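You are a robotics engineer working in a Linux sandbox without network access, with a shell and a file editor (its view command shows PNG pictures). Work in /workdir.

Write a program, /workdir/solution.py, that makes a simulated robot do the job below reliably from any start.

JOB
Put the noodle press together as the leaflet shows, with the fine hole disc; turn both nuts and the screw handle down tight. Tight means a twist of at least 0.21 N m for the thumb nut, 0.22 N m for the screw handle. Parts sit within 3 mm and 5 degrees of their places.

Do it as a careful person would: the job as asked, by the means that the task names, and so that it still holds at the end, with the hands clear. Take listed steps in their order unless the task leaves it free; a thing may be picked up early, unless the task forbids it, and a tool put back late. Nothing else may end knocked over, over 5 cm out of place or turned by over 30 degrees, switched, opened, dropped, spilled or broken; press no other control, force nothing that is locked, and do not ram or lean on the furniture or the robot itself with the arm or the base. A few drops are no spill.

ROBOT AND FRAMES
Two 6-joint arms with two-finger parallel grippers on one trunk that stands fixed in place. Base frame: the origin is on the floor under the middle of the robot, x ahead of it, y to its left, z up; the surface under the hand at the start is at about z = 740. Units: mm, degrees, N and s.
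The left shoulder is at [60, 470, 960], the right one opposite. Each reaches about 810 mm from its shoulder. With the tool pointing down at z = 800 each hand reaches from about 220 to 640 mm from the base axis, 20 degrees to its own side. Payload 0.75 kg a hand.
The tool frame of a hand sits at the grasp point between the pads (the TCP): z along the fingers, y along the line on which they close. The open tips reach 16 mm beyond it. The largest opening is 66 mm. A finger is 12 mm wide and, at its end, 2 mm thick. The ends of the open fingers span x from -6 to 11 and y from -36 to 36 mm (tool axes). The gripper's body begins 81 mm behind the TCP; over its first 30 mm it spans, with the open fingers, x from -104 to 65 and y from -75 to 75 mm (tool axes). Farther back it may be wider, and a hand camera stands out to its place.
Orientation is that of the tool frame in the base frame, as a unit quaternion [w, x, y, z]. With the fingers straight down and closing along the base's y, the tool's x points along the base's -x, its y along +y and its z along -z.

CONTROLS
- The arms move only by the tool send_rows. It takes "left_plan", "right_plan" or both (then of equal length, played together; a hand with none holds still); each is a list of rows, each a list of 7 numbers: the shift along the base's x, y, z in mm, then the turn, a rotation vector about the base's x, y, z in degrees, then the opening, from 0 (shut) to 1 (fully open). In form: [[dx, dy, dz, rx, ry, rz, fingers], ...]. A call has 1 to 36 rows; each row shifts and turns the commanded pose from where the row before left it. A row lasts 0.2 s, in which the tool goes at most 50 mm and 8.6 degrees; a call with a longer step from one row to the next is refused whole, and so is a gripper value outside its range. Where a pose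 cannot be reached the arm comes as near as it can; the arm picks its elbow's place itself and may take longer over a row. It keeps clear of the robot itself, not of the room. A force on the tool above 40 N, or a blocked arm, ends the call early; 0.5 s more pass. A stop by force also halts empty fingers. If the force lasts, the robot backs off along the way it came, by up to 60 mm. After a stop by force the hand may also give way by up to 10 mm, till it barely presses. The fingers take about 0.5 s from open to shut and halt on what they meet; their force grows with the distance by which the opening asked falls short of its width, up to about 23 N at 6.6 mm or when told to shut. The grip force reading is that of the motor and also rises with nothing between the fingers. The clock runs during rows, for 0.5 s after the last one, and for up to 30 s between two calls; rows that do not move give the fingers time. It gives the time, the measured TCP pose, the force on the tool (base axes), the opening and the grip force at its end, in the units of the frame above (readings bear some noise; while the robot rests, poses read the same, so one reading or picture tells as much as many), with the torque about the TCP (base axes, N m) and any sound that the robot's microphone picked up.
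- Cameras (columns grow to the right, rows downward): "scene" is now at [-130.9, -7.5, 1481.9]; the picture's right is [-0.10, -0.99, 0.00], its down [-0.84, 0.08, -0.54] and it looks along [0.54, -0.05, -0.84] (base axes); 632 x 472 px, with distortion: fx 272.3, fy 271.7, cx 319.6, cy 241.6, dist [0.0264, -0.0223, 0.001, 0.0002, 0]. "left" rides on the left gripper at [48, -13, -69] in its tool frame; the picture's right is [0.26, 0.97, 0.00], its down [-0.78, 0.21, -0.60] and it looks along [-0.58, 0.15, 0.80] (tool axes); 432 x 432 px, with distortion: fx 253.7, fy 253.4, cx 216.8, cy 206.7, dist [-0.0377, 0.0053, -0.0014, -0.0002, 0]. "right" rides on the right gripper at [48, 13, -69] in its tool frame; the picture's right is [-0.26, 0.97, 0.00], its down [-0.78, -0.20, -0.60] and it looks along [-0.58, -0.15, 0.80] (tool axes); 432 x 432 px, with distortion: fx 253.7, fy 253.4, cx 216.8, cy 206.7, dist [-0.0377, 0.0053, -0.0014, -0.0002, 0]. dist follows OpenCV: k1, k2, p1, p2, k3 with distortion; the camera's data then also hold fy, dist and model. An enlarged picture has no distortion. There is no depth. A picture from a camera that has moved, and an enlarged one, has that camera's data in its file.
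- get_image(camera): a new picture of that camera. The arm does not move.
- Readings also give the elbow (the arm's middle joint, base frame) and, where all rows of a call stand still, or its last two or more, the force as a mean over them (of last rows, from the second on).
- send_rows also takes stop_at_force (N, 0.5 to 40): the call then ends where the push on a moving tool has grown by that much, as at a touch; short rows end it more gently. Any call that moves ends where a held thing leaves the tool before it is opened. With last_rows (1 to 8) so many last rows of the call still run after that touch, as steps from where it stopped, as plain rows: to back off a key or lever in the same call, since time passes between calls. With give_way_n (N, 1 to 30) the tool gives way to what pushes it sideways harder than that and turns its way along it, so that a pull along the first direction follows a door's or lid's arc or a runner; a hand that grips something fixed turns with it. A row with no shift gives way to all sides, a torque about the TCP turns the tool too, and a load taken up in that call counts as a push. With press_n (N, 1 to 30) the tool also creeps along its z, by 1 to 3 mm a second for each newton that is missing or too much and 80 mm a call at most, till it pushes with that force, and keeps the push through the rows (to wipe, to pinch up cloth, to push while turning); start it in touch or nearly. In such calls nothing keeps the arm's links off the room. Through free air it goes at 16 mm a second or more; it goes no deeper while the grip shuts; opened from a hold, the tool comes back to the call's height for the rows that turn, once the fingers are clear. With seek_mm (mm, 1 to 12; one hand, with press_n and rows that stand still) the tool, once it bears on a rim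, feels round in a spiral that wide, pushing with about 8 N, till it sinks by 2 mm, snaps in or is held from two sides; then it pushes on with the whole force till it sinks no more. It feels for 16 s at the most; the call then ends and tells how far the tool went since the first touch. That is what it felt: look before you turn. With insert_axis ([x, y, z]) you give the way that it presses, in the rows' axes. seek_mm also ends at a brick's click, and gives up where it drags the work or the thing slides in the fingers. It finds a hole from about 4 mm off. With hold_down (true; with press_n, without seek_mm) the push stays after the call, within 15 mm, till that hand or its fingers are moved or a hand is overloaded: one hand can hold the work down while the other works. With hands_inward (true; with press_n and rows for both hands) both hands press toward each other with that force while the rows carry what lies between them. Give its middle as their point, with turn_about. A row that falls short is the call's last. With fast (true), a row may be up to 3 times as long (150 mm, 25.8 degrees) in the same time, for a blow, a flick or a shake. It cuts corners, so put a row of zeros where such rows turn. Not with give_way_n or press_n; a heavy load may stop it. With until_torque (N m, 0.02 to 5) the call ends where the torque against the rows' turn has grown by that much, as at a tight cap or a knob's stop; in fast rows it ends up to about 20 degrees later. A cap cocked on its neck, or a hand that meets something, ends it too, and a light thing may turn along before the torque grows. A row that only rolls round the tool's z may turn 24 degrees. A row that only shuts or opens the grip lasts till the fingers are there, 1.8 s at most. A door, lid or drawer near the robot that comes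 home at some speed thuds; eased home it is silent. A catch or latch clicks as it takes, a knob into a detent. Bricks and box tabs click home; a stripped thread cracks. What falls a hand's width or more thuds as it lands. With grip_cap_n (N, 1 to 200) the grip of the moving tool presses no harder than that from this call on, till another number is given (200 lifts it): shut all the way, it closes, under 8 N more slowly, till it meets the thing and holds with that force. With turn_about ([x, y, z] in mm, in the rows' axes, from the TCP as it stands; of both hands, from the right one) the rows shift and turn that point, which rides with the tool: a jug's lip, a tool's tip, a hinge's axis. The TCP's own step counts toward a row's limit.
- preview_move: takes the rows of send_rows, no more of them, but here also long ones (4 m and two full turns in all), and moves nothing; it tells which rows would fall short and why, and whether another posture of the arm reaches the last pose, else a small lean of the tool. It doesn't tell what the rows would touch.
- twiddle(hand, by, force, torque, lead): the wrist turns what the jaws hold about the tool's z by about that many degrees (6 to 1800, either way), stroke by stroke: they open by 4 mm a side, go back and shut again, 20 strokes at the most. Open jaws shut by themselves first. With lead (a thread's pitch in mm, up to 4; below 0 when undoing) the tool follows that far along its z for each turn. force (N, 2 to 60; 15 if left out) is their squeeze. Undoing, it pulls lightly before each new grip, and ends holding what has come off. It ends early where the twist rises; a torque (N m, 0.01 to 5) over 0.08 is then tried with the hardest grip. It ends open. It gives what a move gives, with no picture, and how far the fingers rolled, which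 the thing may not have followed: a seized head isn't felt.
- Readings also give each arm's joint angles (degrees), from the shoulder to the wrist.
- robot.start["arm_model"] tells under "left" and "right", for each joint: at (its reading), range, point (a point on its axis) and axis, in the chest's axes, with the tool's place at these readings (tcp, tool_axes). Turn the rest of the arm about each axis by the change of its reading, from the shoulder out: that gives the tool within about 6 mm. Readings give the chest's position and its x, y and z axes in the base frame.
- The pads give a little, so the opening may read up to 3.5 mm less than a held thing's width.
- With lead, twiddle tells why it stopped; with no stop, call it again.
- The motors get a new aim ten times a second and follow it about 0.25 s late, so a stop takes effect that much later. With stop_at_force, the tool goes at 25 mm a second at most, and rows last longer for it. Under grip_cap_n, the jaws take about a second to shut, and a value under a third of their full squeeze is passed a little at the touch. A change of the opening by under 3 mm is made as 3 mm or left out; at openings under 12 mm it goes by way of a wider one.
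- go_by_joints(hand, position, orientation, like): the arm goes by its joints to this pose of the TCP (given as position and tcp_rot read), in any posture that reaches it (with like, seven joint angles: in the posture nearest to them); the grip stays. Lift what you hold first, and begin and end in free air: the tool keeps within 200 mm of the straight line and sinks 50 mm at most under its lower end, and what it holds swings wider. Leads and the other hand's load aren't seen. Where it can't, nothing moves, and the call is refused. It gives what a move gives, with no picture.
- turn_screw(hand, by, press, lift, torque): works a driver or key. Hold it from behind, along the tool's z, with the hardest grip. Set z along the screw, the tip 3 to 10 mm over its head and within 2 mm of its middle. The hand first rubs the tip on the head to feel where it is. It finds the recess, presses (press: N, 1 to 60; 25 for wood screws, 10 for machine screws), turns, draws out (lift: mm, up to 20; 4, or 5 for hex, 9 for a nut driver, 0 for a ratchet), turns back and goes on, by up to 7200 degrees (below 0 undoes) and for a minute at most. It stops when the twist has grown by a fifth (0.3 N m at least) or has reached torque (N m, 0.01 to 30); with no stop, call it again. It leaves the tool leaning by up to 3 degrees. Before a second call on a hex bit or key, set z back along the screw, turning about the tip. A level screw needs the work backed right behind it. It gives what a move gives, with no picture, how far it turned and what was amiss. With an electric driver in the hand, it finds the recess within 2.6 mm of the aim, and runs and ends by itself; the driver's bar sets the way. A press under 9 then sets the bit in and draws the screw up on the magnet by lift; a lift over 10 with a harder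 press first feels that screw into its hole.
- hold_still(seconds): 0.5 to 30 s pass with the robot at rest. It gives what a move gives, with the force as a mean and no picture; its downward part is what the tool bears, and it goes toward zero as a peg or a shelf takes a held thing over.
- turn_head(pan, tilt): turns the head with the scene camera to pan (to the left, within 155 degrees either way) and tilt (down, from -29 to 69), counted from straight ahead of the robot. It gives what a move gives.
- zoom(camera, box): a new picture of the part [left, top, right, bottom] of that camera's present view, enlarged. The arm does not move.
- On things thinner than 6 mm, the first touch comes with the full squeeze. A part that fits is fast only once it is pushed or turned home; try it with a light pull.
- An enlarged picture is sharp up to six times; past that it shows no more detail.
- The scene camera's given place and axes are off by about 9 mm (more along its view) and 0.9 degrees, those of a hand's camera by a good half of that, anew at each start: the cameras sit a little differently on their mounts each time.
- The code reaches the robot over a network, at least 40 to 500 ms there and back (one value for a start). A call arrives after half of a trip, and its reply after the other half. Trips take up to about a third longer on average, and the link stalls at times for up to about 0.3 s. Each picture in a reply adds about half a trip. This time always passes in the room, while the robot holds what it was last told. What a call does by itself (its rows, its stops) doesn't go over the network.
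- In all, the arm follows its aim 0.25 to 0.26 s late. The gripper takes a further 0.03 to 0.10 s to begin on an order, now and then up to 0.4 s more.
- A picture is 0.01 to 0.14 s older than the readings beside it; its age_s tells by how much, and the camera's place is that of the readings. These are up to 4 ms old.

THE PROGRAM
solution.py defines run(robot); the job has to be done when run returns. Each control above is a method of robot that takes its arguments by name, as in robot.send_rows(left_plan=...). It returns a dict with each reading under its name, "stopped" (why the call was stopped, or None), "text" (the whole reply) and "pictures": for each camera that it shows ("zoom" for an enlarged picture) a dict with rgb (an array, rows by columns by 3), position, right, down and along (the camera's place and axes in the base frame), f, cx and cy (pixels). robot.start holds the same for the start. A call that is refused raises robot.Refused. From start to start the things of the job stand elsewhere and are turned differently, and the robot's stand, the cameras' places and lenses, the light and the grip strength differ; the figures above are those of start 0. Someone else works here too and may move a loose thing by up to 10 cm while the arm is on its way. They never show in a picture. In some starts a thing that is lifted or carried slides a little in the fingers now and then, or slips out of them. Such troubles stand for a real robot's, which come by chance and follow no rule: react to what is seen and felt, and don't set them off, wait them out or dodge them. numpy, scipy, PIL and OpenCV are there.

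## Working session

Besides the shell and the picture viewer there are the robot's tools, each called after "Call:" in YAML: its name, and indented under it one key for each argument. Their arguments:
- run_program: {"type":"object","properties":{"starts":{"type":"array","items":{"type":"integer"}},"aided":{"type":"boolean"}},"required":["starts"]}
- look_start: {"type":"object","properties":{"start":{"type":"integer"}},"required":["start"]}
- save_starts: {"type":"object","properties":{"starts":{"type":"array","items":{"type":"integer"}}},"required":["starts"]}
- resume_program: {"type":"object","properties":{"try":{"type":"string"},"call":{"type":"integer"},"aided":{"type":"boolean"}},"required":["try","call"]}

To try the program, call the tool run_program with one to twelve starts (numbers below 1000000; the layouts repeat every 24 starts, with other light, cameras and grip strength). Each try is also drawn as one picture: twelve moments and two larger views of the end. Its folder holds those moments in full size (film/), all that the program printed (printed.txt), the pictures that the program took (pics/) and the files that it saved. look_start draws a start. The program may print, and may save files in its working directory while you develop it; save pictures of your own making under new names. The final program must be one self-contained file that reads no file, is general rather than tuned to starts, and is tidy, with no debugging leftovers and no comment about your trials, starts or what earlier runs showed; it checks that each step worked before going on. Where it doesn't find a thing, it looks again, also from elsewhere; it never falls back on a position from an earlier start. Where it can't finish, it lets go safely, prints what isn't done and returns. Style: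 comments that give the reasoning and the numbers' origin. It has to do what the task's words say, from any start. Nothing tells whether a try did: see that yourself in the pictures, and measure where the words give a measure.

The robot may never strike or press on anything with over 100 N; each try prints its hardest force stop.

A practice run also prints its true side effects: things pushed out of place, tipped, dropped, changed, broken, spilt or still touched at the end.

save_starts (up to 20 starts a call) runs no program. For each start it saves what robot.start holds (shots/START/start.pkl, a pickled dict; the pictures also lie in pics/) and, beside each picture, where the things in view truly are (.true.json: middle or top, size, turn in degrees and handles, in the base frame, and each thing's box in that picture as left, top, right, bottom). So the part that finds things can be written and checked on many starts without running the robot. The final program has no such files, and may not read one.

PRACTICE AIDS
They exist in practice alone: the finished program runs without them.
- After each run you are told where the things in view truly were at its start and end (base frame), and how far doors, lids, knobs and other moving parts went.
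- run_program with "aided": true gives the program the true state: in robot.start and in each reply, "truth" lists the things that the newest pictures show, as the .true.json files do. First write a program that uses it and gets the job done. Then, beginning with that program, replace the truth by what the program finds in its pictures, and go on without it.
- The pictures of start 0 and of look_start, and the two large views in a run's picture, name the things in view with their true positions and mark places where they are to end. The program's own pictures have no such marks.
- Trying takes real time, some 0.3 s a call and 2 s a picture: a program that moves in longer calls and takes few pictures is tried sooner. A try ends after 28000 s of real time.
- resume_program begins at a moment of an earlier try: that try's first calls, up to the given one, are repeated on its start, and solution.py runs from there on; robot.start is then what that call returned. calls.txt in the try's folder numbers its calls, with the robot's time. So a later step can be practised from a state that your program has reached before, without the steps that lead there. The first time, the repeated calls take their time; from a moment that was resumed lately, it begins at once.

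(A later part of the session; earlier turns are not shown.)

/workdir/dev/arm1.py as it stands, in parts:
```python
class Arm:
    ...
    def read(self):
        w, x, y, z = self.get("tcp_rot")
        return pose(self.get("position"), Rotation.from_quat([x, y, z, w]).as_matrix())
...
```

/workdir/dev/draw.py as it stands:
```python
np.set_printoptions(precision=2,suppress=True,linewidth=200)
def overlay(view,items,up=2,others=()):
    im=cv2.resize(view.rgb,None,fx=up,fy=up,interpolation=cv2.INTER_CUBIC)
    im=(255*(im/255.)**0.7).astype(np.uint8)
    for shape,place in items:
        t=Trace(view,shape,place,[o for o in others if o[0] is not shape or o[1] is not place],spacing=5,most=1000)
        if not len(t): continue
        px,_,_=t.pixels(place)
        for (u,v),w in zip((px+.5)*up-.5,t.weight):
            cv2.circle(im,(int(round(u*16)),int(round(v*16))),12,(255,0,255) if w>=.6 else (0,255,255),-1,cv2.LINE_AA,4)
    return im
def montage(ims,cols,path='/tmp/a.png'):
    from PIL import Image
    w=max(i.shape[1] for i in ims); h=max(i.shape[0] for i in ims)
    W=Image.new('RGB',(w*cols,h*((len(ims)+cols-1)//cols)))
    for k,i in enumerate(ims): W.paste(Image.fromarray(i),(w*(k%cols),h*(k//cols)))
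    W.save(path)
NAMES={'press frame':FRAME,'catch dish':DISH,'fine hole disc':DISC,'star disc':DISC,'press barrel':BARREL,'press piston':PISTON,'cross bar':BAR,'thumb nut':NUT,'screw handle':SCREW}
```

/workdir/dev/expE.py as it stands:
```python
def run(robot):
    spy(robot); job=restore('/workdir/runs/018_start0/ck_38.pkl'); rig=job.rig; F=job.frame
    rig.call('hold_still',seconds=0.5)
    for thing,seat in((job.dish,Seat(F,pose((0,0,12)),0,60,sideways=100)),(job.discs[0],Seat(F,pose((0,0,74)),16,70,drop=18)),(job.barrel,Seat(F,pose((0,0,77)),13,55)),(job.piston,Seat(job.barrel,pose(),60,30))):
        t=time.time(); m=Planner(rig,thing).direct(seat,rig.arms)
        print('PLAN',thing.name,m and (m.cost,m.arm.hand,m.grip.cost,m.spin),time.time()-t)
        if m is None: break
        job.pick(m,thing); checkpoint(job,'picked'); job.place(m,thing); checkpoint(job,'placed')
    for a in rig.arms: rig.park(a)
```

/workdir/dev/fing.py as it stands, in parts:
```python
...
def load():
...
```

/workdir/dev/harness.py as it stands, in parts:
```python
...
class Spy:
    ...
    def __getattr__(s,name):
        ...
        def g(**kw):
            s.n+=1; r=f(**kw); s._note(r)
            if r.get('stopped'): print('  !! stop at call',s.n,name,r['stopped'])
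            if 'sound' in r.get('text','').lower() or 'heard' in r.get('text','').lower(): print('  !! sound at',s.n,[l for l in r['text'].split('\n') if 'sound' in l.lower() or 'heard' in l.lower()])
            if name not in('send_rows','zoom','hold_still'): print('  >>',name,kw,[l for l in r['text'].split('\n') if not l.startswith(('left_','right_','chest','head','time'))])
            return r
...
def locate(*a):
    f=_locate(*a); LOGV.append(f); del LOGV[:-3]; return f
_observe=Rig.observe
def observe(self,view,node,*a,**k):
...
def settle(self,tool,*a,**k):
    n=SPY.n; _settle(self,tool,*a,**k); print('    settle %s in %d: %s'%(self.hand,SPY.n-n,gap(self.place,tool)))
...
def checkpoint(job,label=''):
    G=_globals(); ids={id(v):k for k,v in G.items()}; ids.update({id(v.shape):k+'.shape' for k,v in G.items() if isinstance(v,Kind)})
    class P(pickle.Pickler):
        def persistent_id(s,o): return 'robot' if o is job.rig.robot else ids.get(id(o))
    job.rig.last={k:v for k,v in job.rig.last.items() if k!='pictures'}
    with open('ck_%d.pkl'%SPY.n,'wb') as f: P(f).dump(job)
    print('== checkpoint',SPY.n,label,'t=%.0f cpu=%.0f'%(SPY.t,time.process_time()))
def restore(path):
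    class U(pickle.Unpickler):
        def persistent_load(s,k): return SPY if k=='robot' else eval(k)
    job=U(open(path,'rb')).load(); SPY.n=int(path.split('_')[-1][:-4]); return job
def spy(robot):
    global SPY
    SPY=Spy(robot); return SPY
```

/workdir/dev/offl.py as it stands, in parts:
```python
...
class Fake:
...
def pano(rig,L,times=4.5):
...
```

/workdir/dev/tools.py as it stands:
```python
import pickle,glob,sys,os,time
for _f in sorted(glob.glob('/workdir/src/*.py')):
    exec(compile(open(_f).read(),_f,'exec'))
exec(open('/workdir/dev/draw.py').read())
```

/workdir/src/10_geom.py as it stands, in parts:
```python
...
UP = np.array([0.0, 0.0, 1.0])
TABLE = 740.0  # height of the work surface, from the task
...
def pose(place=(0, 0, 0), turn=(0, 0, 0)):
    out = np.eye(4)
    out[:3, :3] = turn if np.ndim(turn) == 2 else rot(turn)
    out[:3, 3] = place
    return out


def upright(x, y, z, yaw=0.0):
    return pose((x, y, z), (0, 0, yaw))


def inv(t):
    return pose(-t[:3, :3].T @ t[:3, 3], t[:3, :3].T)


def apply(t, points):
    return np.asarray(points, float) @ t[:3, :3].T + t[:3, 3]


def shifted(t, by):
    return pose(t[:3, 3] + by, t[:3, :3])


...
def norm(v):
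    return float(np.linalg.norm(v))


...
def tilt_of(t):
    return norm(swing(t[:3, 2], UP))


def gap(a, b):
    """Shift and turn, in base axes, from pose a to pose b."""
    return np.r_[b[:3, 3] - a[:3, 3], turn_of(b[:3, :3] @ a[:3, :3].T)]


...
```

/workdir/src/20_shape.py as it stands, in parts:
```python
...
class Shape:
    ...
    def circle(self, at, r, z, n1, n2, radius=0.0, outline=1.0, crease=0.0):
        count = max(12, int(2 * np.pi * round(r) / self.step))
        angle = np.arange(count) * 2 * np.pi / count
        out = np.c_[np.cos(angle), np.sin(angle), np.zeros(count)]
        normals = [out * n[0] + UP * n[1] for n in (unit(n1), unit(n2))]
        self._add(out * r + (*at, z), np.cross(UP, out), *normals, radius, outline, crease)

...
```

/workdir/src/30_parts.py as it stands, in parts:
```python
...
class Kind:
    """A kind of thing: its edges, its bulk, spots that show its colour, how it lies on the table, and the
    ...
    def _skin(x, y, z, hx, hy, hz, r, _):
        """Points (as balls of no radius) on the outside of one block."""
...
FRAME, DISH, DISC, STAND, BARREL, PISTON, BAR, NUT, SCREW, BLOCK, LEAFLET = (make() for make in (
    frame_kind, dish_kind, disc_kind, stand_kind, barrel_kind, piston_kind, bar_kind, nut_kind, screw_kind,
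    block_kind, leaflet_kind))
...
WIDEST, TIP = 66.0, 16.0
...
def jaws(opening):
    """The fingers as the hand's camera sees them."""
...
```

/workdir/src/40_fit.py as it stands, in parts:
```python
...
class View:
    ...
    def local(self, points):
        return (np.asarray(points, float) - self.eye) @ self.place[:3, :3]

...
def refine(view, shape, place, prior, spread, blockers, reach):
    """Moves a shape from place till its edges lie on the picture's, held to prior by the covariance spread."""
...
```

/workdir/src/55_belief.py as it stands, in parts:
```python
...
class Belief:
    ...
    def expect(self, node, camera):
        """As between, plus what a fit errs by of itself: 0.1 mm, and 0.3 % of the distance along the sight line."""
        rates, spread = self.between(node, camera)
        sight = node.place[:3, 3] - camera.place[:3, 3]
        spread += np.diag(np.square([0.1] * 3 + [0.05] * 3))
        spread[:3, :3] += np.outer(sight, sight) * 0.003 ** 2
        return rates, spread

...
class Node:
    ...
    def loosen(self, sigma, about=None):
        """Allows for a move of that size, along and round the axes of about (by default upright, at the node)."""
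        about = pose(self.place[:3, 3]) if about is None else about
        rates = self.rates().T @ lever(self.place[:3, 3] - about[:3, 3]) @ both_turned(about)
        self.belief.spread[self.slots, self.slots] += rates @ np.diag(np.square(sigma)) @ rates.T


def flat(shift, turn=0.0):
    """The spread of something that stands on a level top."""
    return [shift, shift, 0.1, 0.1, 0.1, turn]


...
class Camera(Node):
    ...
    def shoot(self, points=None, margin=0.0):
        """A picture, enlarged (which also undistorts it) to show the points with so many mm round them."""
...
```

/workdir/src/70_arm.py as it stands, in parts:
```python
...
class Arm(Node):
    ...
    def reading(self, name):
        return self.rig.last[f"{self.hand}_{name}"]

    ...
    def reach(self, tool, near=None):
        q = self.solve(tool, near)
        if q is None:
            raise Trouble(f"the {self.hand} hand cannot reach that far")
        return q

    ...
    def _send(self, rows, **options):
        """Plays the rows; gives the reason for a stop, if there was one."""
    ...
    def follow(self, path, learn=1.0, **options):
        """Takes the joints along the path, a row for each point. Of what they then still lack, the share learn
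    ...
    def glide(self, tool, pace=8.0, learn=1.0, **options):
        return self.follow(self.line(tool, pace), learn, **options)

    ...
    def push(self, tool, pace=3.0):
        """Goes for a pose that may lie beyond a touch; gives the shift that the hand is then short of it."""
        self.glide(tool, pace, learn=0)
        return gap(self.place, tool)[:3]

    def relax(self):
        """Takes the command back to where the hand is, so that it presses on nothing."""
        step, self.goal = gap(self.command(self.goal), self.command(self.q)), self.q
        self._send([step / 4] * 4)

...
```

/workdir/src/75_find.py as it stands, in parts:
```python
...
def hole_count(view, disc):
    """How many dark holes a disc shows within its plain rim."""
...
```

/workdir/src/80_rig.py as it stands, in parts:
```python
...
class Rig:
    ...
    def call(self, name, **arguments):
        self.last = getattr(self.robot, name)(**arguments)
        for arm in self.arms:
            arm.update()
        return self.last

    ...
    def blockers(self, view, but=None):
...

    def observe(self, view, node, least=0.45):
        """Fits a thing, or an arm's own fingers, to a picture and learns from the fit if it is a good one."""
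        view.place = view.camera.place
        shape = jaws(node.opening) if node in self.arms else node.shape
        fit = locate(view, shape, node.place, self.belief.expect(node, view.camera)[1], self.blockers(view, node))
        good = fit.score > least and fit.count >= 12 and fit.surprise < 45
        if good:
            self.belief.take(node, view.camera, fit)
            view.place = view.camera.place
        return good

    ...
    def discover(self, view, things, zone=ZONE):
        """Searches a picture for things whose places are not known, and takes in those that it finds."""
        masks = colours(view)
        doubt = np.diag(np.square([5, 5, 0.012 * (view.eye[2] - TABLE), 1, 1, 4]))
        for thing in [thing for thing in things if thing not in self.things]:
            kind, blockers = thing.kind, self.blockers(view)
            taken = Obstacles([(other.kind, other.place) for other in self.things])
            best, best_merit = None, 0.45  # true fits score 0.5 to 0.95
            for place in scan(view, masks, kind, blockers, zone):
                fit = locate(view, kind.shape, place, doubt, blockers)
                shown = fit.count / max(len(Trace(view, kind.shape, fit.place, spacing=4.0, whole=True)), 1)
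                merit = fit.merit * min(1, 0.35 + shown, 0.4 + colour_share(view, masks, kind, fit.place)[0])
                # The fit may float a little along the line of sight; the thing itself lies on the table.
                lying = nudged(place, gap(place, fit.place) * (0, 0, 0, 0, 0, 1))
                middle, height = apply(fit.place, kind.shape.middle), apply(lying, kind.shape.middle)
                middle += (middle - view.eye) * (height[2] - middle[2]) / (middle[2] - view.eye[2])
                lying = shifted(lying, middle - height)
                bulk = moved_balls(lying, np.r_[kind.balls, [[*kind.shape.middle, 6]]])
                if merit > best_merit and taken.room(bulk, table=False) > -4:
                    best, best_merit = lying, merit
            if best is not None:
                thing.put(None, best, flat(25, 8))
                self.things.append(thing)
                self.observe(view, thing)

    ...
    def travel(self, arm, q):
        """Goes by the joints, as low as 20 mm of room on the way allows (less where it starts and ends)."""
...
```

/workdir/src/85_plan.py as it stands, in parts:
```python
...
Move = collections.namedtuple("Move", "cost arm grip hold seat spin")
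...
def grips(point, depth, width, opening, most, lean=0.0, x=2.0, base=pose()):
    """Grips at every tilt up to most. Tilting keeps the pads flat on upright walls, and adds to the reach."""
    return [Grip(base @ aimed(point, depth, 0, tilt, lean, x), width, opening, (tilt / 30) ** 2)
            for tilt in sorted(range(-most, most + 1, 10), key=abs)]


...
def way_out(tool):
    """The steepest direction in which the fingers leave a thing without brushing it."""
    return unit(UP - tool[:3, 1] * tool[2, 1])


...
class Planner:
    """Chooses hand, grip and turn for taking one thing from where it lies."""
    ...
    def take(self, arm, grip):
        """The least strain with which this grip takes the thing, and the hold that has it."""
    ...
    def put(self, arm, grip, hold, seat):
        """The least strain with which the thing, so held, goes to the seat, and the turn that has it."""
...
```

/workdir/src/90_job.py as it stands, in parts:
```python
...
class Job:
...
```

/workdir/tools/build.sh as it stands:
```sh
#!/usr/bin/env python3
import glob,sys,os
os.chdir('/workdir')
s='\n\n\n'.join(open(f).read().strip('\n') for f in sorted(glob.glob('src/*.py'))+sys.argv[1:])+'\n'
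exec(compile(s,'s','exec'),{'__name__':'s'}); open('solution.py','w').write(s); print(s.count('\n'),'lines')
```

Call:
resume_program:
  try: "018_start0"
  call: 38
  aided: true

```text
start 0: the program ran to its end; ended at 66 s after 1 calls; force stops 0; side effects: none; picture: runs/021_start0/film.png
truly, at the start (base frame, mm): press frame middle [466.0, -44.0, 850.0], turned -123.0 degrees; catch dish middle [427.0, 390.0, 748.0], turned -143.0 degrees; fine hole disc middle [300.0, 240.0, 753.0], turned -90.0 degrees; press barrel middle [298.0, 62.0, 770.0], turned 52.0 degrees; press piston middle [324.0, -210.0, 777.0], turned 111.0 degrees; cross bar middle [456.0, -425.0, 751.0], turned -172.0 degrees; thumb nut middle [421.0, -228.0, 748.0], turned 3.0 degrees; thumb nut middle [317.0, -88.0, 748.0], turned -164.0 degrees; screw handle middle [289.0, -315.0, 752.0], turned 161.0 degrees; star disc middle [300.0, 140.0, 753.0], turned -90.0 degrees
truly, at the end (base frame, mm): press frame middle [466.0, -44.0, 850.0], turned -123.0 degrees; catch dish middle [427.0, 390.0, 748.0], turned -143.0 degrees; fine hole disc middle [300.0, 240.0, 753.0], turned -90.0 degrees; press barrel middle [298.0, 62.0, 770.0], turned 52.0 degrees; press piston middle [324.0, -210.0, 777.0], turned 111.0 degrees; cross bar middle [456.0, -425.0, 751.0], turned -172.0 degrees; thumb nut middle [421.0, -228.0, 748.0], turned 3.0 degrees; thumb nut middle [317.0, -88.0, 748.0], turned -164.0 degrees; screw handle middle [289.0, -315.0, 752.0], turned 161.0 degrees
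PLAN dish None 0.27130651473999023
```

```bash
cd /workdir && cat dev/scn.py | head -50; cat dev/offl.py; cat dev/expC.py; python3 -c "
import pickle
d=pickle.load(open('dev/scn.pkl','rb')); print(type(d), list(d)[:3]); v=d[list(d)[0]]; print(type(v)); print(str(v)[:600])"
```

```text
exec(open('/workdir/dev/tools.py').read())
NAMES={'press frame':FRAME,'catch dish':DISH,'fine hole disc':DISC,'star disc':DISC,'press barrel':BARREL,'press piston':PISTON,'cross bar':BAR,'thumb nut':NUT,'screw handle':SCREW}
def truths(L):
    T={}
    for e in L:
        for t in e['truth'] or []: T[t['name'],round(t['centre'][0]/3),round(t['centre'][1]/3)]=t
    return list(T.values())
def poses(t):
    k=NAMES[t['name']]; c=np.array(t['centre'])
    if k is SCREW:
        R=rot((0,0,t['yaw']))@rot((93,0,0)); return [pose(c-r[:,2]*49.5,r) for r in (R,rot((0,0,180))@R)]
    return [k.lying(c[0],c[1],t['yaw'])]
def calibrated(st):
    L=pickle.load(open(f'/workdir/runs/011_start{st}/log.pkl','rb')); TT=truths(L)
    tiles=[e for e in L if e['tag'] in('tile','leaflet')]; V=[View(e['pic']) for e in tiles]; C=V[0].camera
    A=np.diag(1/np.square([9,9,9,.9,.9,.9])); b=np.zeros(6); found=[]
    for t in TT:
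        if t['name'] not in NAMES: continue
        k=NAMES[t['name']]; best=None
        for P in poses(t):
            v=min(V[:-1],key=lambda v:norm(v.project(apply(P,k.shape.middle))-(316,236)))
            for sc,d in slide(v,k.shape,P,35):
                f=refine([v],k.shape,shifted(P,d),[15,15,15,1,1,1])
                if best is None or f.score>best[0].score: best=(f,P,v)
        if best and best[0].score>.5:
            f,P,v=best; found.append((k,P,f,v,t))
            c=apply(P,k.shape.middle); r=c-C[:3,3]; d=apply(f.place,k.shape.middle)-c; u=unit(r)
            W=(np.eye(3)-np.outer(u,u))/.6**2+np.outer(u,u)/6**2
            J=-np.c_[np.eye(3),np.radians(np.cross(np.eye(3),r).T)]
            A+=J.T@W@J; b+=J.T@W@d
    x=np.linalg.solve(A,b); C=nudged(C,x)
    for v in V: v.camera=C
    return V,found,TT,x
if __name__=='__main__':
    out={}; col={}
    for st in range(24,36):
        V,found,TT,x=calibrated(st); out[st]=(V[0].camera,[(t['name'],P) for k,P,f,v,t in found],TT)
        white=np.median(np.vstack([v.rgb[::8,::8].reshape(-1,3) for v in V[1:4]+V[6:9]]),0)
        print(st,x,white,' '.join('%s %.2f'%(k.name,f.score) for k,P,f,v,t in found))
        for k,P,f,v,t in found:
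            for c,pts in k.spots.items():
                px=v.project(apply(P,pts)); px=px[v.inside(px)]
                if len(px): col.setdefault((k.name,c),[]).append(v.sample(px,cv2.blur(v.rgb,(3,3)).astype(np.float32))/white)
    for k,v in col.items():
        v=np.vstack(v)+.01; f=np.c_[v[:,1],v[:,0]/v[:,1],v[:,2]/v[:,1]]
        print(k,'G',np.quantile(f[:,0],[.05,.5,.95]),'R/G',np.quantile(f[:,1],[.05,.5,.95]),'B/G',np.quantile(f[:,2],[.05,.5,.95]))
    pickle.dump(out,open('/workdir/dev/scn.pkl','wb'))
# offline survey on the logged tiles
exec(open('/workdir/dev/tools.py').read())
class Fake:
    def __init__(s,st):
        s.L=pickle.load(open(f'/workdir/runs/011_start{st}/log.pkl','rb')); S=pickle.load(open(f'/workdir/shots/{st-24}/start.pkl','rb'))
        s.start=dict(s.L[0]['r'],arm_model=S['arm_model'],pictures=dict(S['pictures'],scene=s.L[0]['pic']))
def pano(rig,L,times=4.5):
    cam=rig.head; pts=grid(ZONE[:,0],ZONE[:,1],[TABLE,TABLE+200]); pts=np.r_[pts,[[850,0,1030]]]
    pixel=cam.sees(pts)[0]; low, high = pixel.min(0).clip(0, cam.size), pixel.max(0).clip(0, cam.size)
    f, centre = cam.whole.f * times, ((cam.whole.cx, cam.whole.cy) - low) * times
    size = tuple(int(v) for v in (high - low) * times)
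    ramps = [np.minimum(np.arange(n), np.arange(n)[::-1]).clip(0, 40) for n in cam.size[::-1]]
    feather = np.outer(*ramps).astype(np.float32)[..., None]
    total = np.zeros((*size[::-1], 4), np.float32)
    for e in L[:12]:
        picture=e['pic']; w={'tile':1,'leaflet':.02,'full':.0003}[e['tag']]
        scale = f / picture["f"]
        move = np.c_[np.eye(2) * scale, centre - scale * np.array([picture["cx"], picture["cy"]])]
        total += w*cv2.warpAffine(np.dstack([picture["rgb"] * feather, feather]), move, size)
    rgb = total[..., :3] / np.maximum(total[..., 3:], 1e-3)
    return View(dict(rgb=rgb.clip(0, 255).astype(np.uint8), f=f, cx=centre[0], cy=centre[1]), cam)
if __name__=='__main__':
    D=pickle.load(open('/workdir/dev/scn.pkl','rb'))
    _loc=locate
    for st in map(int,sys.argv[1:]):
        fk=Fake(st); rig=Rig(fk); v=pano(rig,fk.L); t0=time.time()
        log=[]
        def locate(view,shape,*a):
            f=_loc(view,shape,*a); log.append((shape,f)); return f
        rig.discover(v,[LEAFLET],np.array([[560,-250],[900,250]]))
        rig.discover(v,[FRAME,BAR,DISH,SCREW,BARREL,BLOCK,PISTON,DISC,DISC,NUT,NUT])
        out=[]
        for t in rig.things:
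            tr=[x for x in D[st][2] if NAMES.get(x['name']) is t.kind]
            d=min([norm(t.middle[:2]-x['centre'][:2]) for x in tr],default=-1)
            ms=sorted({(round(f.merit,2),*np.round(f.place[:2,3]).astype(int).tolist()) for s,f in log if s is t.shape and all(norm(apply(f.place,s.middle)-o.middle)>20 for o in rig.all(t.kind))},reverse=True)
            me=max([f.merit for s,f in log if s is t.shape and norm(apply(f.place,s.middle)-t.middle)<20],default=0)
            out.append('%s %.0f (%.2f/%s)%s'%(t.kind.name,d,me,(ms[0] if ms[0][0]>.42 else ms[0][0]) if ms else 0,' h%d'%hole_count(v,t) if t.kind is DISC else ''))
        print(st,'%.0fs'%(time.time()-t0),len(rig.things),'; '.join(out))
        it=[(t.shape,t.place) for t in rig.things]
        montage([overlay(v,it,.6,it)],1)
def run(robot):
    job=Job(spy(robot)); rig=job.rig
    job.wake()
    for a in rig.arms: print(a.hand,'band',a.band,'err',a.errors,'cam',gap(a.camera.told,a.camera.local))
    checkpoint(job,'awake')
    F=job.frame; best=(np.inf,)
    for arm in rig.arms:
        ob=rig.obstacles(arm)
        for x in(-STUD,STUD):
            p=apply(F.place,(x,0,100))
            for yaw in range(0,360,10):
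                for tilt in(35,45,55,-35,-45):
                    T=aimed(p,yaw,tilt)@pose((0,0,7)); back=-T[:3,2]*(1,1,0); back=unit(back)
                    c=rig.strain(arm,[T,shifted(T,25*back),shifted(T,50*back+20*UP)],ob,40)+norm(p-arm.link.shoulder)/100
                    if c<best[0]: best=c,arm,x,yaw,tilt,T,back
    c,arm,x,yaw,tilt,T,back=best; print(best[0],arm.hand,best[2:5]); hold=inv(F.place)@T
    arm.grip(40); rig.travel(arm,arm.solve(shifted(T,50*back+20*UP))); rig.look(arm.camera,F)
    arm.settle(shifted(F.place@hold,28*back),-10*back); rig.look(arm.camera,F)
    arm.glide(F.place@hold,5); print('at',gap(arm.place,F.place@hold)); rig.look(arm.camera,F)
    arm.grip(0); print('open',arm.opening,arm.reading('finger_force'),arm.reading('ft_force'))
    checkpoint(job,'pinched')
    way=unit((arm.link.shoulder-arm.place[:3,3])*(0.3,1,0)); p0=arm.place; rel=inv(arm.place)@F.place
    for k in range(1,9):
        a0=arm.place; arm.glide(shifted(p0,way*k*12),4,touching=True)
        print(k,'moved',gap(p0,arm.place),'force',arm.reading('ft_force'),arm.reading('torque'),arm.opening)
        F.put(None,shifted(F.place,(arm.place[:3,3]-a0[:3,3])*(1,1,0)),[4,4,2,1.5,1.5,5]); rig.look(arm.camera,F)
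    arm.grip(40); arm.glide(shifted(arm.place,50*back+20*UP)); rig.park(arm)
<class 'dict'> [24, 25, 26]
<class 'tuple'>
(array([[-2.58038060e-02, -8.30857541e-01,  5.55886598e-01,
        -1.23108184e+02],
       [-9.99651535e-01,  2.45418194e-02, -9.72151260e-03,
        -5.38186300e-01],
       [-5.56527644e-03, -5.55943743e-01, -8.31201289e-01,
         1.48750589e+03],
       [ 0.00000000e+00,  0.00000000e+00,  0.00000000e+00,
         1.00000000e+00]]), [('press frame', array([[-5.44639035e-01,  8.38670568e-01,  0.00000000e+00,
         4.66000000e+02],
       [-8.38670568e-01, -5.44639035e-01,  0.00000000e+00,
        -4.40000000e+01],
       [ 0.00000000e+00,  0.00000000e+00,  1.00000000e+00,
         7.
```

```bash
cd /workdir && cat > dev/lay.py <<'EOF'
# true layouts 0..11 (kind name, pose) -> dev/lay.pkl, and a top view
exec(open('/workdir/dev/tools.py').read())
import re
exec(open('/workdir/dev/offl.py').read().split("if __name__")[0].split('\n',2)[2])
D=pickle.load(open('/workdir/dev/scn.pkl','rb')); out={}
for st in range(24,36):
    fk=Fake(st); job=Job(fk); rig=job.rig; v=pano(rig,fk.L)
    rig.head.local=D[st][0]; v.place=D[st][0]
    rig.belief.spread[rig.head.slots,rig.head.slots]*=0.003
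    rig.discover(v,[job.leaflet],np.array([[560,-350],[900,350]])); rig.discover(v,job.loose)
    job.discs.sort(key=lambda disc: -hole_count(v, disc))
    out[st-24]={k:t.place for k,t in dict(leaflet=job.leaflet,frame=job.frame,block=job.block,dish=job.dish,barrel=job.barrel,piston=job.piston,bar=job.bar,screw=job.screw,disc=job.discs[0],star=job.discs[1],nut0=job.nuts[0],nut1=job.nuts[1]).items()}
    print(st,len(rig.things),' '.join('%s(%.0f,%.0f)'%(k,*p[:2,3]) for k,p in out[st-24].items()))
pickle.dump(out,open('/workdir/dev/lay.pkl','wb'))
EOF
python3 dev/lay.py
cat > dev/top.py <<'EOF'
def topview(things,title='',extra=()):
    s=0.42; im=np.full((int(620*s),int(1300*s),3),255,np.uint8)
    P=lambda p:np.c_[(650-p[:,1])*s,(820-p[:,0])*s].astype(np.int32)
    for y in(470,-470):
        for r in(495,596): cv2.circle(im,tuple(int(v) for v in P(np.array([[60,y]]))[0]),int(r*s),(215,215,215),1)
    col={'frame':(0,120,0),'dish':(120,120,120),'disc':(200,150,0),'barrel':(160,90,0),'piston':(0,0,200),'bar':(0,170,120),'nut':(255,120,0),'screw':(220,0,0),'block':(90,60,30),'leaflet':(170,170,255),'stand':(0,0,0)}
    for kind,place in things:
        for b in kind.bulk:
            pts=apply(place,Kind._skin(*b)[:,:3]); cv2.polylines(im,[cv2.convexHull(P(pts))],True,col[kind.name],1,cv2.LINE_AA)
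    for pts in extra: cv2.polylines(im,[P(np.array(pts))],False,(255,0,255),1,cv2.LINE_AA)
    cv2.putText(im,title,(3,14),0,.45,(0,0,0),1); cv2.rectangle(im,(0,0),im.shape[1::-1],(0,0,0),1); return im
KINDS=dict(leaflet=LEAFLET,frame=FRAME,block=BLOCK,dish=DISH,barrel=BARREL,piston=PISTON,bar=BAR,screw=SCREW,disc=DISC,star=DISC,nut0=NUT,nut1=NUT)
EOF
python3 - <<'EOF'
exec(open('/workdir/dev/tools.py').read()); exec(open('/workdir/dev/top.py').read())
L=pickle.load(open('/workdir/dev/lay.pkl','rb'))
montage([topview([(KINDS[k],p) for k,p in l.items()],str(n)) for n,l in L.items()],3)
EOF
```

```text
24 12 leaflet(651,-50) frame(468,-44) block(311,-381) dish(427,390) barrel(298,62) piston(325,-210) bar(456,-426) screw(273,-362) disc(300,240) star(300,140) nut0(317,-89) nut1(421,-228)
25 12 leaflet(631,-113) frame(391,58) block(361,-330) dish(620,393) barrel(558,170) piston(360,-69) bar(399,-305) screw(582,-67) disc(354,294) star(350,190) nut0(553,-222) nut1(489,-176)
26 12 leaflet(727,-54) frame(493,72) block(411,-281) dish(596,384) barrel(660,207) piston(446,-98) bar(618,-207) screw(317,-40) disc(402,335) star(400,240) nut0(649,52) nut1(520,-314)
27 12 leaflet(579,65) frame(456,49) block(361,-331) dish(471,415) barrel(457,273) piston(629,-212) bar(445,-194) screw(324,-193) disc(349,285) star(350,190) nut0(323,-136) nut1(327,-39)
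28 12 leaflet(648,-81) frame(478,-5) block(310,-481) dish(452,224) barrel(353,-212) piston(308,-38) bar(457,-530) screw(420,-318) disc(293,147) star(299,40) nut0(431,-238) nut1(431,-238)
29 12 leaflet(703,253) frame(505,248) block(360,-130) dish(500,453) barrel(357,290) piston(466,119) bar(567,-83) screw(363,-197) disc(351,489) star(349,389) nut0(357,-85) nut1(309,210)
30 12 leaflet(684,-144) frame(499,-227) block(361,-531) dish(488,131) barrel(339,157) piston(440,-91) bar(483,-483) screw(372,-453) disc(353,89) star(349,-10) nut0(356,-186) nut1(642,-285)
31 12 leaflet(631,-63) frame(367,-89) block(310,-381) dish(463,290) barrel(402,42) piston(296,-453) bar(437,-454) screw(483,-251) disc(300,240) star(300,140) nut0(566,-156) nut1(367,-301)
32 12 leaflet(638,-1) frame(470,40) block(311,-331) dish(477,423) barrel(455,256) piston(525,-155) bar(528,-401) screw(465,-200) disc(305,291) star(300,189) nut0(346,-171) nut1(371,-362)
33 12 leaflet(693,1) frame(515,57) block(360,-330) dish(482,297) barrel(606,240) piston(319,-102) bar(534,-236) screw(430,-170) disc(350,290) star(350,190) nut0(421,-230) nut1(622,-307)
34 12 leaflet(653,0) frame(476,-8) block(361,-331) dish(573,334) barrel(489,206) piston(326,-208) bar(624,-364) screw(421,-345) disc(346,284) star(350,190) nut0(318,-324) nut1(415,-238)
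35 12 leaflet(648,174) frame(466,244) block(311,-181) dish(545,419) barrel(377,68) piston(347,-278) bar(474,-224) screw(440,-17) disc(300,439) star(300,340) nut0(503,-14) nut1(470,89)
```

View /tmp/a.png

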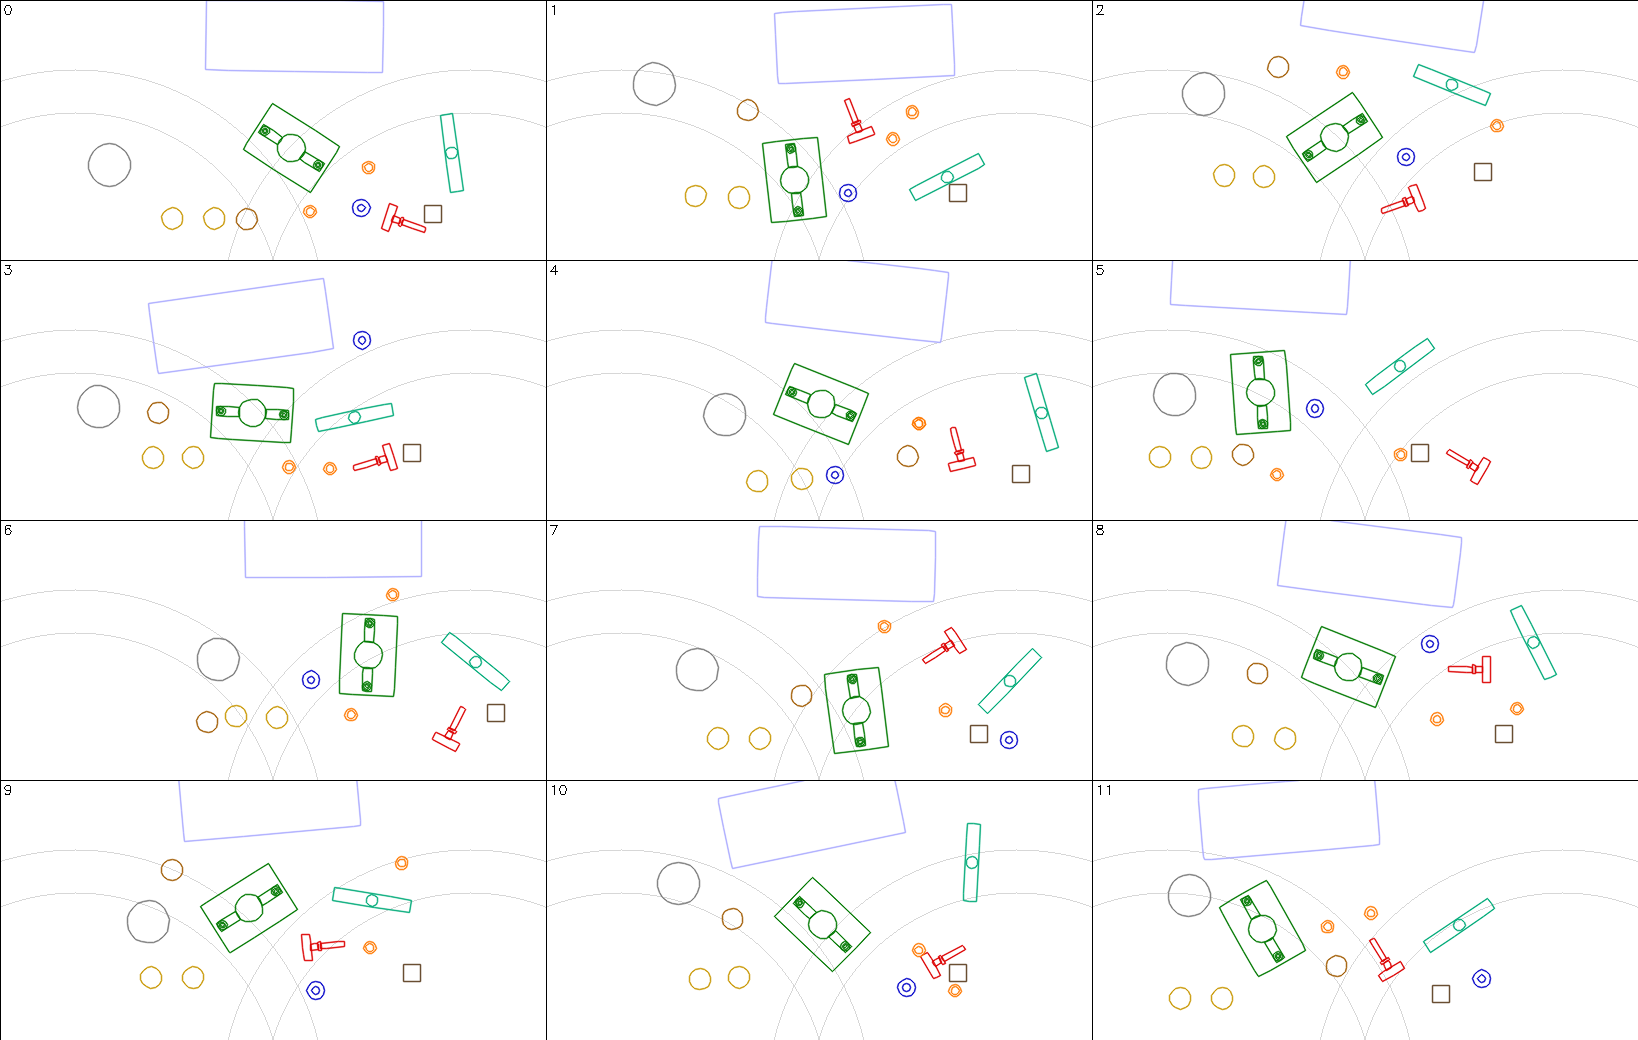

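```bash
cd /workdir && cat > dev/expG.py <<'EOF'
def run(robot):
    spy(robot); job=restore('/workdir/runs/018_start0/ck_38.pkl'); rig=job.rig
    rig.call('hold_still',seconds=0.5)
    thing=job.screw; arm=rig.arms[1]
    G=[g for side in (90,-90) for yaw in (90,-90,0,180) for g in grips((0,0,0),5,62,WIDEST,0,base=pose((0,0,90),(side,0,0))@upright(0,0,0,yaw)) if abs(g.hold[0,1])>0.9]
    P=Planner(rig,thing); o=sorted(((*P.take(arm,g),g) for g in G),key=lambda x:x[0]); print([x[0] for x in o])
    cost,hold,g=o[0]; print(inv(hold))
    m=Move(0,arm,g,hold,None,0)
    def over(height):
        tool = thing.place @ hold
        return shifted(tool, height * way_out(tool))
    def look():
        thing.loosen(flat(1, 1)); rig.look(arm.camera, thing)
    rig.travel(arm, arm.reach(over(70))); look(); arm.glide(over(28), 12); look()
    for _ in range(3):
        arm.settle(over(20), -10 * way_out(arm.place)); look()
        if norm(gap(arm.place, over(20))[:2]) < 1: break
    arm.glide(over(0), 5); look(); print(gap(arm.place,over(0)))
    checkpoint(job,'around')
    def tell(l):
        best=None; v=arm.camera.shoot(); hp=apply(thing.place,(0,0,90)); ax=thing.place[:3,0]
        for a in range(-100,101,10):
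            p=pose(hp,ax*a)@pose(-hp)@thing.place
            sp=np.diag(np.square([2,2,2,4,4,4.]))
            f=refine(v,SCREW.shape,p,p,sp,rig.blockers(v,thing),14)
            if best is None or f.merit>best.merit: best=f
        thing.put(arm,best.place,[2,2,2,2,2,2]); rig.observe(v,thing)
        print('   ',l,'open',arm.reading('opening'),'force',arm.reading('finger_force'),'handle',apply(thing.local,(0,0,90)),'axis',thing.local[:3,2],'z',arm.place[2,3]-TABLE)
    arm.order=0; arm._send([np.zeros(6)]*6,grip_cap_n=3.0)
    thing.put(arm, thing.place, [1, 1.5, 1, 2, 2, 1], arm.place); arm.load=thing
    tell('shut')
    p0=arm.place; tip=apply(thing.place,(0,0,0))-apply(thing.place,(0,0,90)); tip[2]=0
    for a in(20,45,70,90):
        arm.glide(shifted(p0,tip*(1-np.cos(np.radians(a)))*0.7+UP*92*np.sin(np.radians(a))),6); tell(a)
    arm.glide(shifted(arm.place,20*UP),6); tell('free')
    checkpoint(job,'hang')
    rig.call('hold_still',seconds=5); tell('wait')
    arm._send([np.zeros(6)]*3,grip_cap_n=1.5); tell('1.5')
    arm._send([np.zeros(6)]*3,grip_cap_n=200); tell('hard')
EOF
tools/build.sh dev/harness.py dev/expG.py
```

```text
1693 lines
```

Call:
resume_program:
  try: "018_start0"
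  call: 38
  aided: true

```text
start 0: the program ran to its end; ended at 101 s after 27 calls; force stops 0; side effects: np spindle is still touched; picture: runs/022_start0/film.png
truly, at the start (base frame, mm): press frame middle [466.0, -44.0, 850.0], turned -123.0 degrees; catch dish middle [427.0, 390.0, 748.0], turned -143.0 degrees; fine hole disc middle [300.0, 240.0, 753.0], turned -90.0 degrees; press barrel middle [298.0, 62.0, 770.0], turned 52.0 degrees; press piston middle [324.0, -210.0, 777.0], turned 111.0 degrees; cross bar middle [456.0, -425.0, 751.0], turned -172.0 degrees; thumb nut middle [421.0, -228.0, 748.0], turned 3.0 degrees; thumb nut middle [317.0, -88.0, 748.0], turned -164.0 degrees; screw handle middle [289.0, -315.0, 752.0], turned 161.0 degrees; star disc middle [300.0, 140.0, 753.0], turned -90.0 degrees
truly, at the end (base frame, mm): press frame middle [466.0, -44.0, 850.0], turned -123.0 degrees; catch dish middle [427.0, 390.0, 748.0], turned -143.0 degrees; fine hole disc middle [300.0, 240.0, 753.0], turned -90.0 degrees; press barrel middle [298.0, 62.0, 770.0], turned 52.0 degrees; press piston middle [324.0, -210.0, 777.0], turned 111.0 degrees; cross bar middle [456.0, -425.0, 751.0], turned -172.0 degrees; thumb nut middle [421.0, -228.0, 748.0], turned 3.0 degrees; thumb nut middle [317.0, -88.0, 748.0], turned -164.0 degrees; screw handle middle [288.0, -330.0, 820.0], turned 161.0 degrees
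s screw   ok sc 0.81 n 286 sur 0.5 d [ 0.7  0.5  0.1 -0.1  0.1  0.1] err [ 1.7 -1.1 -0.4] tilt 93.0/93
    settle right in 1: [ 0.2  -0.17 -0.07 -0.39  0.06  0.13]
    [45] right sees screw   ok sc 0.81 n 283 sur 0.2 d [-0.   0.2 -0.1 -0.   0.1  0. ] err [ 1.6 -0.9 -0.5] tilt 93.0/93
    [47] right sees screw   ok sc 0.77 n 273 sur 0.1 d [ 0.1  0.1  0.2 -0.1  0.   0. ] err [ 1.7 -0.8 -0.5] tilt 93.1/93
[-2.01 -0.96 -0.69 -0.18  0.37  0.26]
== checkpoint 47 around t=75 cpu=1
    [49] right sees screw   ok sc 0.77 n 251 sur 0.0 d [ 0.  -0.   0.1 -0.1  0.1  0. ] err [ 1.9 -1.2 -0.3] tilt 93.5/93
    shut open 61.9 force 4.7 handle [ 4.09 -0.27 11.88] axis [-1.   -0.01  0.01] z 20.795123329213993
    [51] right sees screw   ok sc 0.72 n 235 sur 0.8 d [-0.1 -0.1  1.6 -0.9  0.4  0.1] err [ 3.5 -0.8 -6. ] tilt 87.7/93
    20 open 61.9 force 4.2 handle [ 2.78 -1.04 13.78] axis [-1.   -0.   -0.09] z 51.318049518184125
    [53] right sees screw   ok sc 0.72 n 243 sur 0.3 d [-0.2 -0.   0.9 -0.5  0.1 -0.1] err [ 3.7 -0.7 -4.8] tilt 88.9/92
    45 open 61.9 force 3.6 handle [ 3.07 -0.86 13.18] axis [-1.   -0.   -0.06] z 86.05992835468385
    [55] right sees screw   ok sc 0.73 n 246 sur 0.5 d [-0.2 -0.2  1.3 -0.5  0.2  0.1] err [ 3.3 -1.3 -2.8] tilt 90.0/92
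    70 open 61.9 force 4.4 handle [ 3.56 -0.39 12.38] axis [-1.    0.   -0.04] z 108.39458590950824
    [57] right sees screw   ok sc 0.74 n 251 sur 0.2 d [-0.2 -0.   0.7 -0.4 -0.1 -0.1] err [ 3.3 -1.3 -1.1] tilt 91.3/93
    90 open 61.9 force 4.1 handle [ 3.89 -0.27 11.93] axis [-1.    0.   -0.02] z 113.71391189458063
    [59] right sees screw   ok sc 0.73 n 249 sur 0.0 d [-0.  -0.   0.4 -0.2  0.1 -0. ] err [ 2.9 -2.1 -1.2] tilt 92.0/92
    free open 61.9 force 4.3 handle [ 3.92 -0.26 11.93] axis [-1.   -0.   -0.01] z 134.07660116916463
== checkpoint 59 hang t=91 cpu=5
    [61] right sees screw   ok sc 0.73 n 247 sur 0.0 d [-0.  0.  0. -0. -0. -0.] err [ 3.1 -1.3 -0.9] tilt 91.8/92
    wait open 61.9 force 4.8 handle [ 3.93 -0.3  11.94] axis [-1.   -0.   -0.01] z 135.60511737545323
    [63] right sees screw   ok sc 0.78 n 123 sur 1.7 d [ 0.8 -1.  -1.9 -1.3 -0.4 -0.5] err [ 2.2 -0.  -1.3] tilt 6.2/6
    1.5 open 61.9 force 3.0 handle [ 1.46 -0.38 17.19] axis [ 0.14 -0.01 -0.99] z 136.12685066521112
    [65] right sees screw   ok sc 0.75 n 124 sur 0.0 d [ 0.  -0.2 -0.2 -0.2 -0.  -0.1] err [ 2.5 -0.  -3.3] tilt 5.5/6
    hard open 61.6 force 21.6 handle [ 0.89 -0.23 18.23] axis [ 0.13  0.   -0.99] z 136.25865886757333
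```

```bash
cd /workdir && cat > dev/expG.py <<'EOF'
def run(robot):
    spy(robot); job=restore('/workdir/runs/022_start0/ck_47.pkl'); rig=job.rig
    rig.call('hold_still',seconds=0.5)
    thing=job.screw; arm=rig.arms[1]
    def tell(l):
        best=None; v=arm.camera.shoot(); hp=apply(thing.place,(0,0,90)); ax=thing.place[:3,0]
        for a in range(-100,101,10):
            p=pose(hp,ax*a)@pose(-hp)@thing.place
            sp=np.diag(np.square([2,2,2,4,4,4.]))
            f=refine(v,SCREW.shape,p,p,sp,rig.blockers(v,thing),14)
            if best is None or f.merit>best.merit: best=f
        thing.put(arm,best.place,[2,2,2,2,2,2]); _observe(rig,v,thing)
        print('   ',l,'sc %.2f'%best.score,'open',arm.reading('opening'),'force',arm.reading('finger_force'),'handle',apply(thing.local,(0,0,90)),'ang %.0f'%tilt_of(thing.local@pose(turn=(180,0,0))),'tip',thing.place[:3,3]-(0,0,TABLE))
    for cap in(1.0,1.5,2.0):
        print('CAP',cap)
        hp=apply(thing.place,(0,0,90)); p0=arm.place; p0=shifted(p0,hp-apply(p0,(3,0,9.5)))
        arm.glide(shifted(p0,14*UP),5); arm.settle(shifted(p0,14*UP)); arm.glide(p0,4)
        arm.order=0; arm._send([np.zeros(6)]*8,grip_cap_n=cap)
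        thing.put(arm, thing.place, [1, 1.5, 1, 2, 2, 1], arm.place); arm.load=thing
        tell('shut')
        tip=apply(thing.place,(0,0,0))-apply(thing.place,(0,0,90)); tip[2]=0
        def arc(a): return shifted(p0,tip*(1-np.cos(np.radians(a)))+UP*(90*np.sin(np.radians(a))-9.4*(1-np.cos(np.radians(a)))))
        last=0
        for a in(15,30,50,70,90):
            arm.follow([arm.reach(arc(b),arm.goal) for b in np.arange(last+2.5,a+.1,2.5)]); tell(a); last=a
        arm.glide(shifted(arm.place,-4*UP),2); tell('down')
        arm._send([np.zeros(6)]*3,grip_cap_n=200); tell('hard')
        checkpoint(job,'stood')
        if cap==2: break
        arm._send([np.zeros(6)]*3,grip_cap_n=4)
        arm.follow([arm.reach(arc(b),arm.goal) for b in np.arange(90,-.1,-3)]); tell('back')
        arm.push(shifted(arm.place,-2*UP))
        arm.order=WIDEST; arm._send([np.zeros(6)]*3,grip_cap_n=200); arm.load=None
        thing.put(None,thing.place,[3,3,3,3,3,3]); arm.relax(); arm.glide(shifted(arm.place,20*UP)); rig.look(arm.camera,thing)
EOF
tools/build.sh dev/harness.py dev/expG.py
```

```text
1688 lines
```

Call:
resume_program:
  try: "022_start0"
  call: 47

```text
start 0: the program crashed; ended at 118 s after 28 calls; force stops 0; side effects: none; picture: runs/023_start0/film.png
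truly, at the start (base frame, mm): press frame middle [466.0, -44.0, 850.0], turned -123.0 degrees; catch dish middle [427.0, 390.0, 748.0], turned -143.0 degrees; fine hole disc middle [300.0, 240.0, 753.0], turned -90.0 degrees; press barrel middle [298.0, 62.0, 770.0], turned 52.0 degrees; press piston middle [324.0, -210.0, 777.0], turned 111.0 degrees; cross bar middle [456.0, -425.0, 751.0], turned -172.0 degrees; thumb nut middle [421.0, -228.0, 748.0], turned 3.0 degrees; thumb nut middle [317.0, -88.0, 748.0], turned -164.0 degrees; screw handle middle [289.0, -315.0, 752.0], turned 161.0 degrees; star disc middle [300.0, 140.0, 753.0], turned -90.0 degrees
truly, at the end (base frame, mm): press frame middle [466.0, -44.0, 850.0], turned -123.0 degrees; catch dish middle [427.0, 390.0, 748.0], turned -143.0 degrees; fine hole disc middle [300.0, 240.0, 753.0], turned -90.0 degrees; press barrel middle [298.0, 62.0, 770.0], turned 52.0 degrees; press piston middle [324.0, -210.0, 777.0], turned 111.0 degrees; cross bar middle [456.0, -425.0, 751.0], turned -172.0 degrees; thumb nut middle [421.0, -228.0, 748.0], turned 3.0 degrees; thumb nut middle [317.0, -88.0, 748.0], turned -164.0 degrees; screw handle middle [289.0, -314.0, 752.0], turned 161.0 degrees; star disc middle [300.0, 140.0, 753.0], turned -90.0 degrees
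CAP 1.0
    settle right in 1: [-0.04  0.34  0.38 -0.1  -0.36 -0.21]
    shut sc 0.77 open 61.9 force 2.6 handle [ 2.76 -0.33  9.55] ang 91 tip [ 275.72 -361.69   14.6 ]
    15 sc 0.64 open 61.9 force 2.3 handle [ 2.72 -0.24  9.35] ang 89 tip [ 276.8  -364.13   36.28]
    30 sc 0.68 open 61.9 force 2.3 handle [ 2.71 -0.37  9.19] ang 89 tip [ 271.82 -373.91   56.22]
    50 sc 0.75 open 61.9 force 2.8 handle [ 2.67 -0.34  9.15] ang 88 tip [ 266.06 -392.9    76.11]
    70 sc 0.74 open 61.9 force 2.6 handle [ 2.64 -0.29  9.18] ang 88 tip [ 259.45 -418.69   90.93]
    90 sc 0.75 open 61.9 force 2.2 handle [ 2.73 -0.45  9.09] ang 89 tip [ 247.74 -448.     93.58]
    down sc 0.72 open 61.9 force 2.5 handle [ 2.75 -0.47  9.06] ang 89 tip [ 248.05 -448.28   87.89]
    hard sc 0.73 open 61.2 force 21.3 handle [ 2.76 -0.46  9.04] ang 89 tip [ 247.64 -448.54   87.64]
== checkpoint 67 stood t=102 cpu=6
    back sc 0.77 open 61.9 force 5.8 handle [ 2.73 -0.3   9.32] ang 89 tip [ 276.65 -360.9    12.67]
Traceback (most recent call last):
  File "solution.py", line 1688, in run
    thing.put(None,thing.place,[3,3,3,3,3,3]); arm.relax(); arm.glide(shifted(arm.place,20*UP)); rig.look(arm.camera,thing)
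                                                                                                 ~~~~~~~~^^^^^^^^^^^^^^^^^^
  File "solution.py", line 1231, in look
    return [thing for thing in things if self.observe(view, thing)]
                                         ~~~~~~~~~~~~^^^^^^^^^^^^^
  File "solution.py", line 1620, in observe
    T=[t for t in SPY.now if NAMES.get(t['name']) is node.kind]
                  ^^^^^^^
TypeError: 'function' object is not iterable
```

```bash
cd /workdir
sed -i 's/if hasattr(SPY,.now.) and node/if "now" in SPY.__dict__ and node/' dev/harness.py
python3 - <<'EOF'
s=open('/workdir/src/80_rig.py').read()
old=s[s.index("    def observe("):s.index("    def look(")]
new='''    def observe(self, view, node, least=0.45, start=None):
        """Fits a thing, or an arm's own fingers, to a picture and learns from the fit if it is a good one.
        Given a start, the fit is sought only there."""
        view.place = view.camera.place
        shape = jaws(node.opening) if node in self.arms else node.shape
        known = node.place, self.belief.expect(node, view.camera)[1], self.blockers(view, node)
        fit = locate(view, shape, *known) if start is None else refine(view, shape, start, *known, 5)
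        good = fit.score > least and fit.count >= 12 and fit.surprise < 45
        if good:
            self.belief.take(node, view.camera, fit)
            view.place = view.camera.place
        return good

'''
s=s.replace(old,new)
s=s.replace("[[*kind.shape.middle, 6]]","[[*kind.shape.middle, 4]]").replace("""                self.observe(view, thing)

    # ---- keeping""","""                self.observe(view, thing, start=best)

    # ---- keeping""")
open('/workdir/src/80_rig.py','w').write(s)
EOF
python3 dev/lay.py | sed -n '5p;11p'
```

```text
28 12 leaflet(648,-81) frame(477,-5) block(310,-481) dish(452,224) barrel(353,-212) piston(308,-38) bar(456,-530) screw(420,-318) disc(293,147) star(299,40) nut0(431,-238) nut1(487,-189)
34 12 leaflet(653,0) frame(476,-8) block(361,-331) dish(573,334) barrel(489,206) piston(326,-208) bar(624,-364) screw(421,-345) disc(346,284) star(350,190) nut0(318,-324) nut1(415,-238)
```

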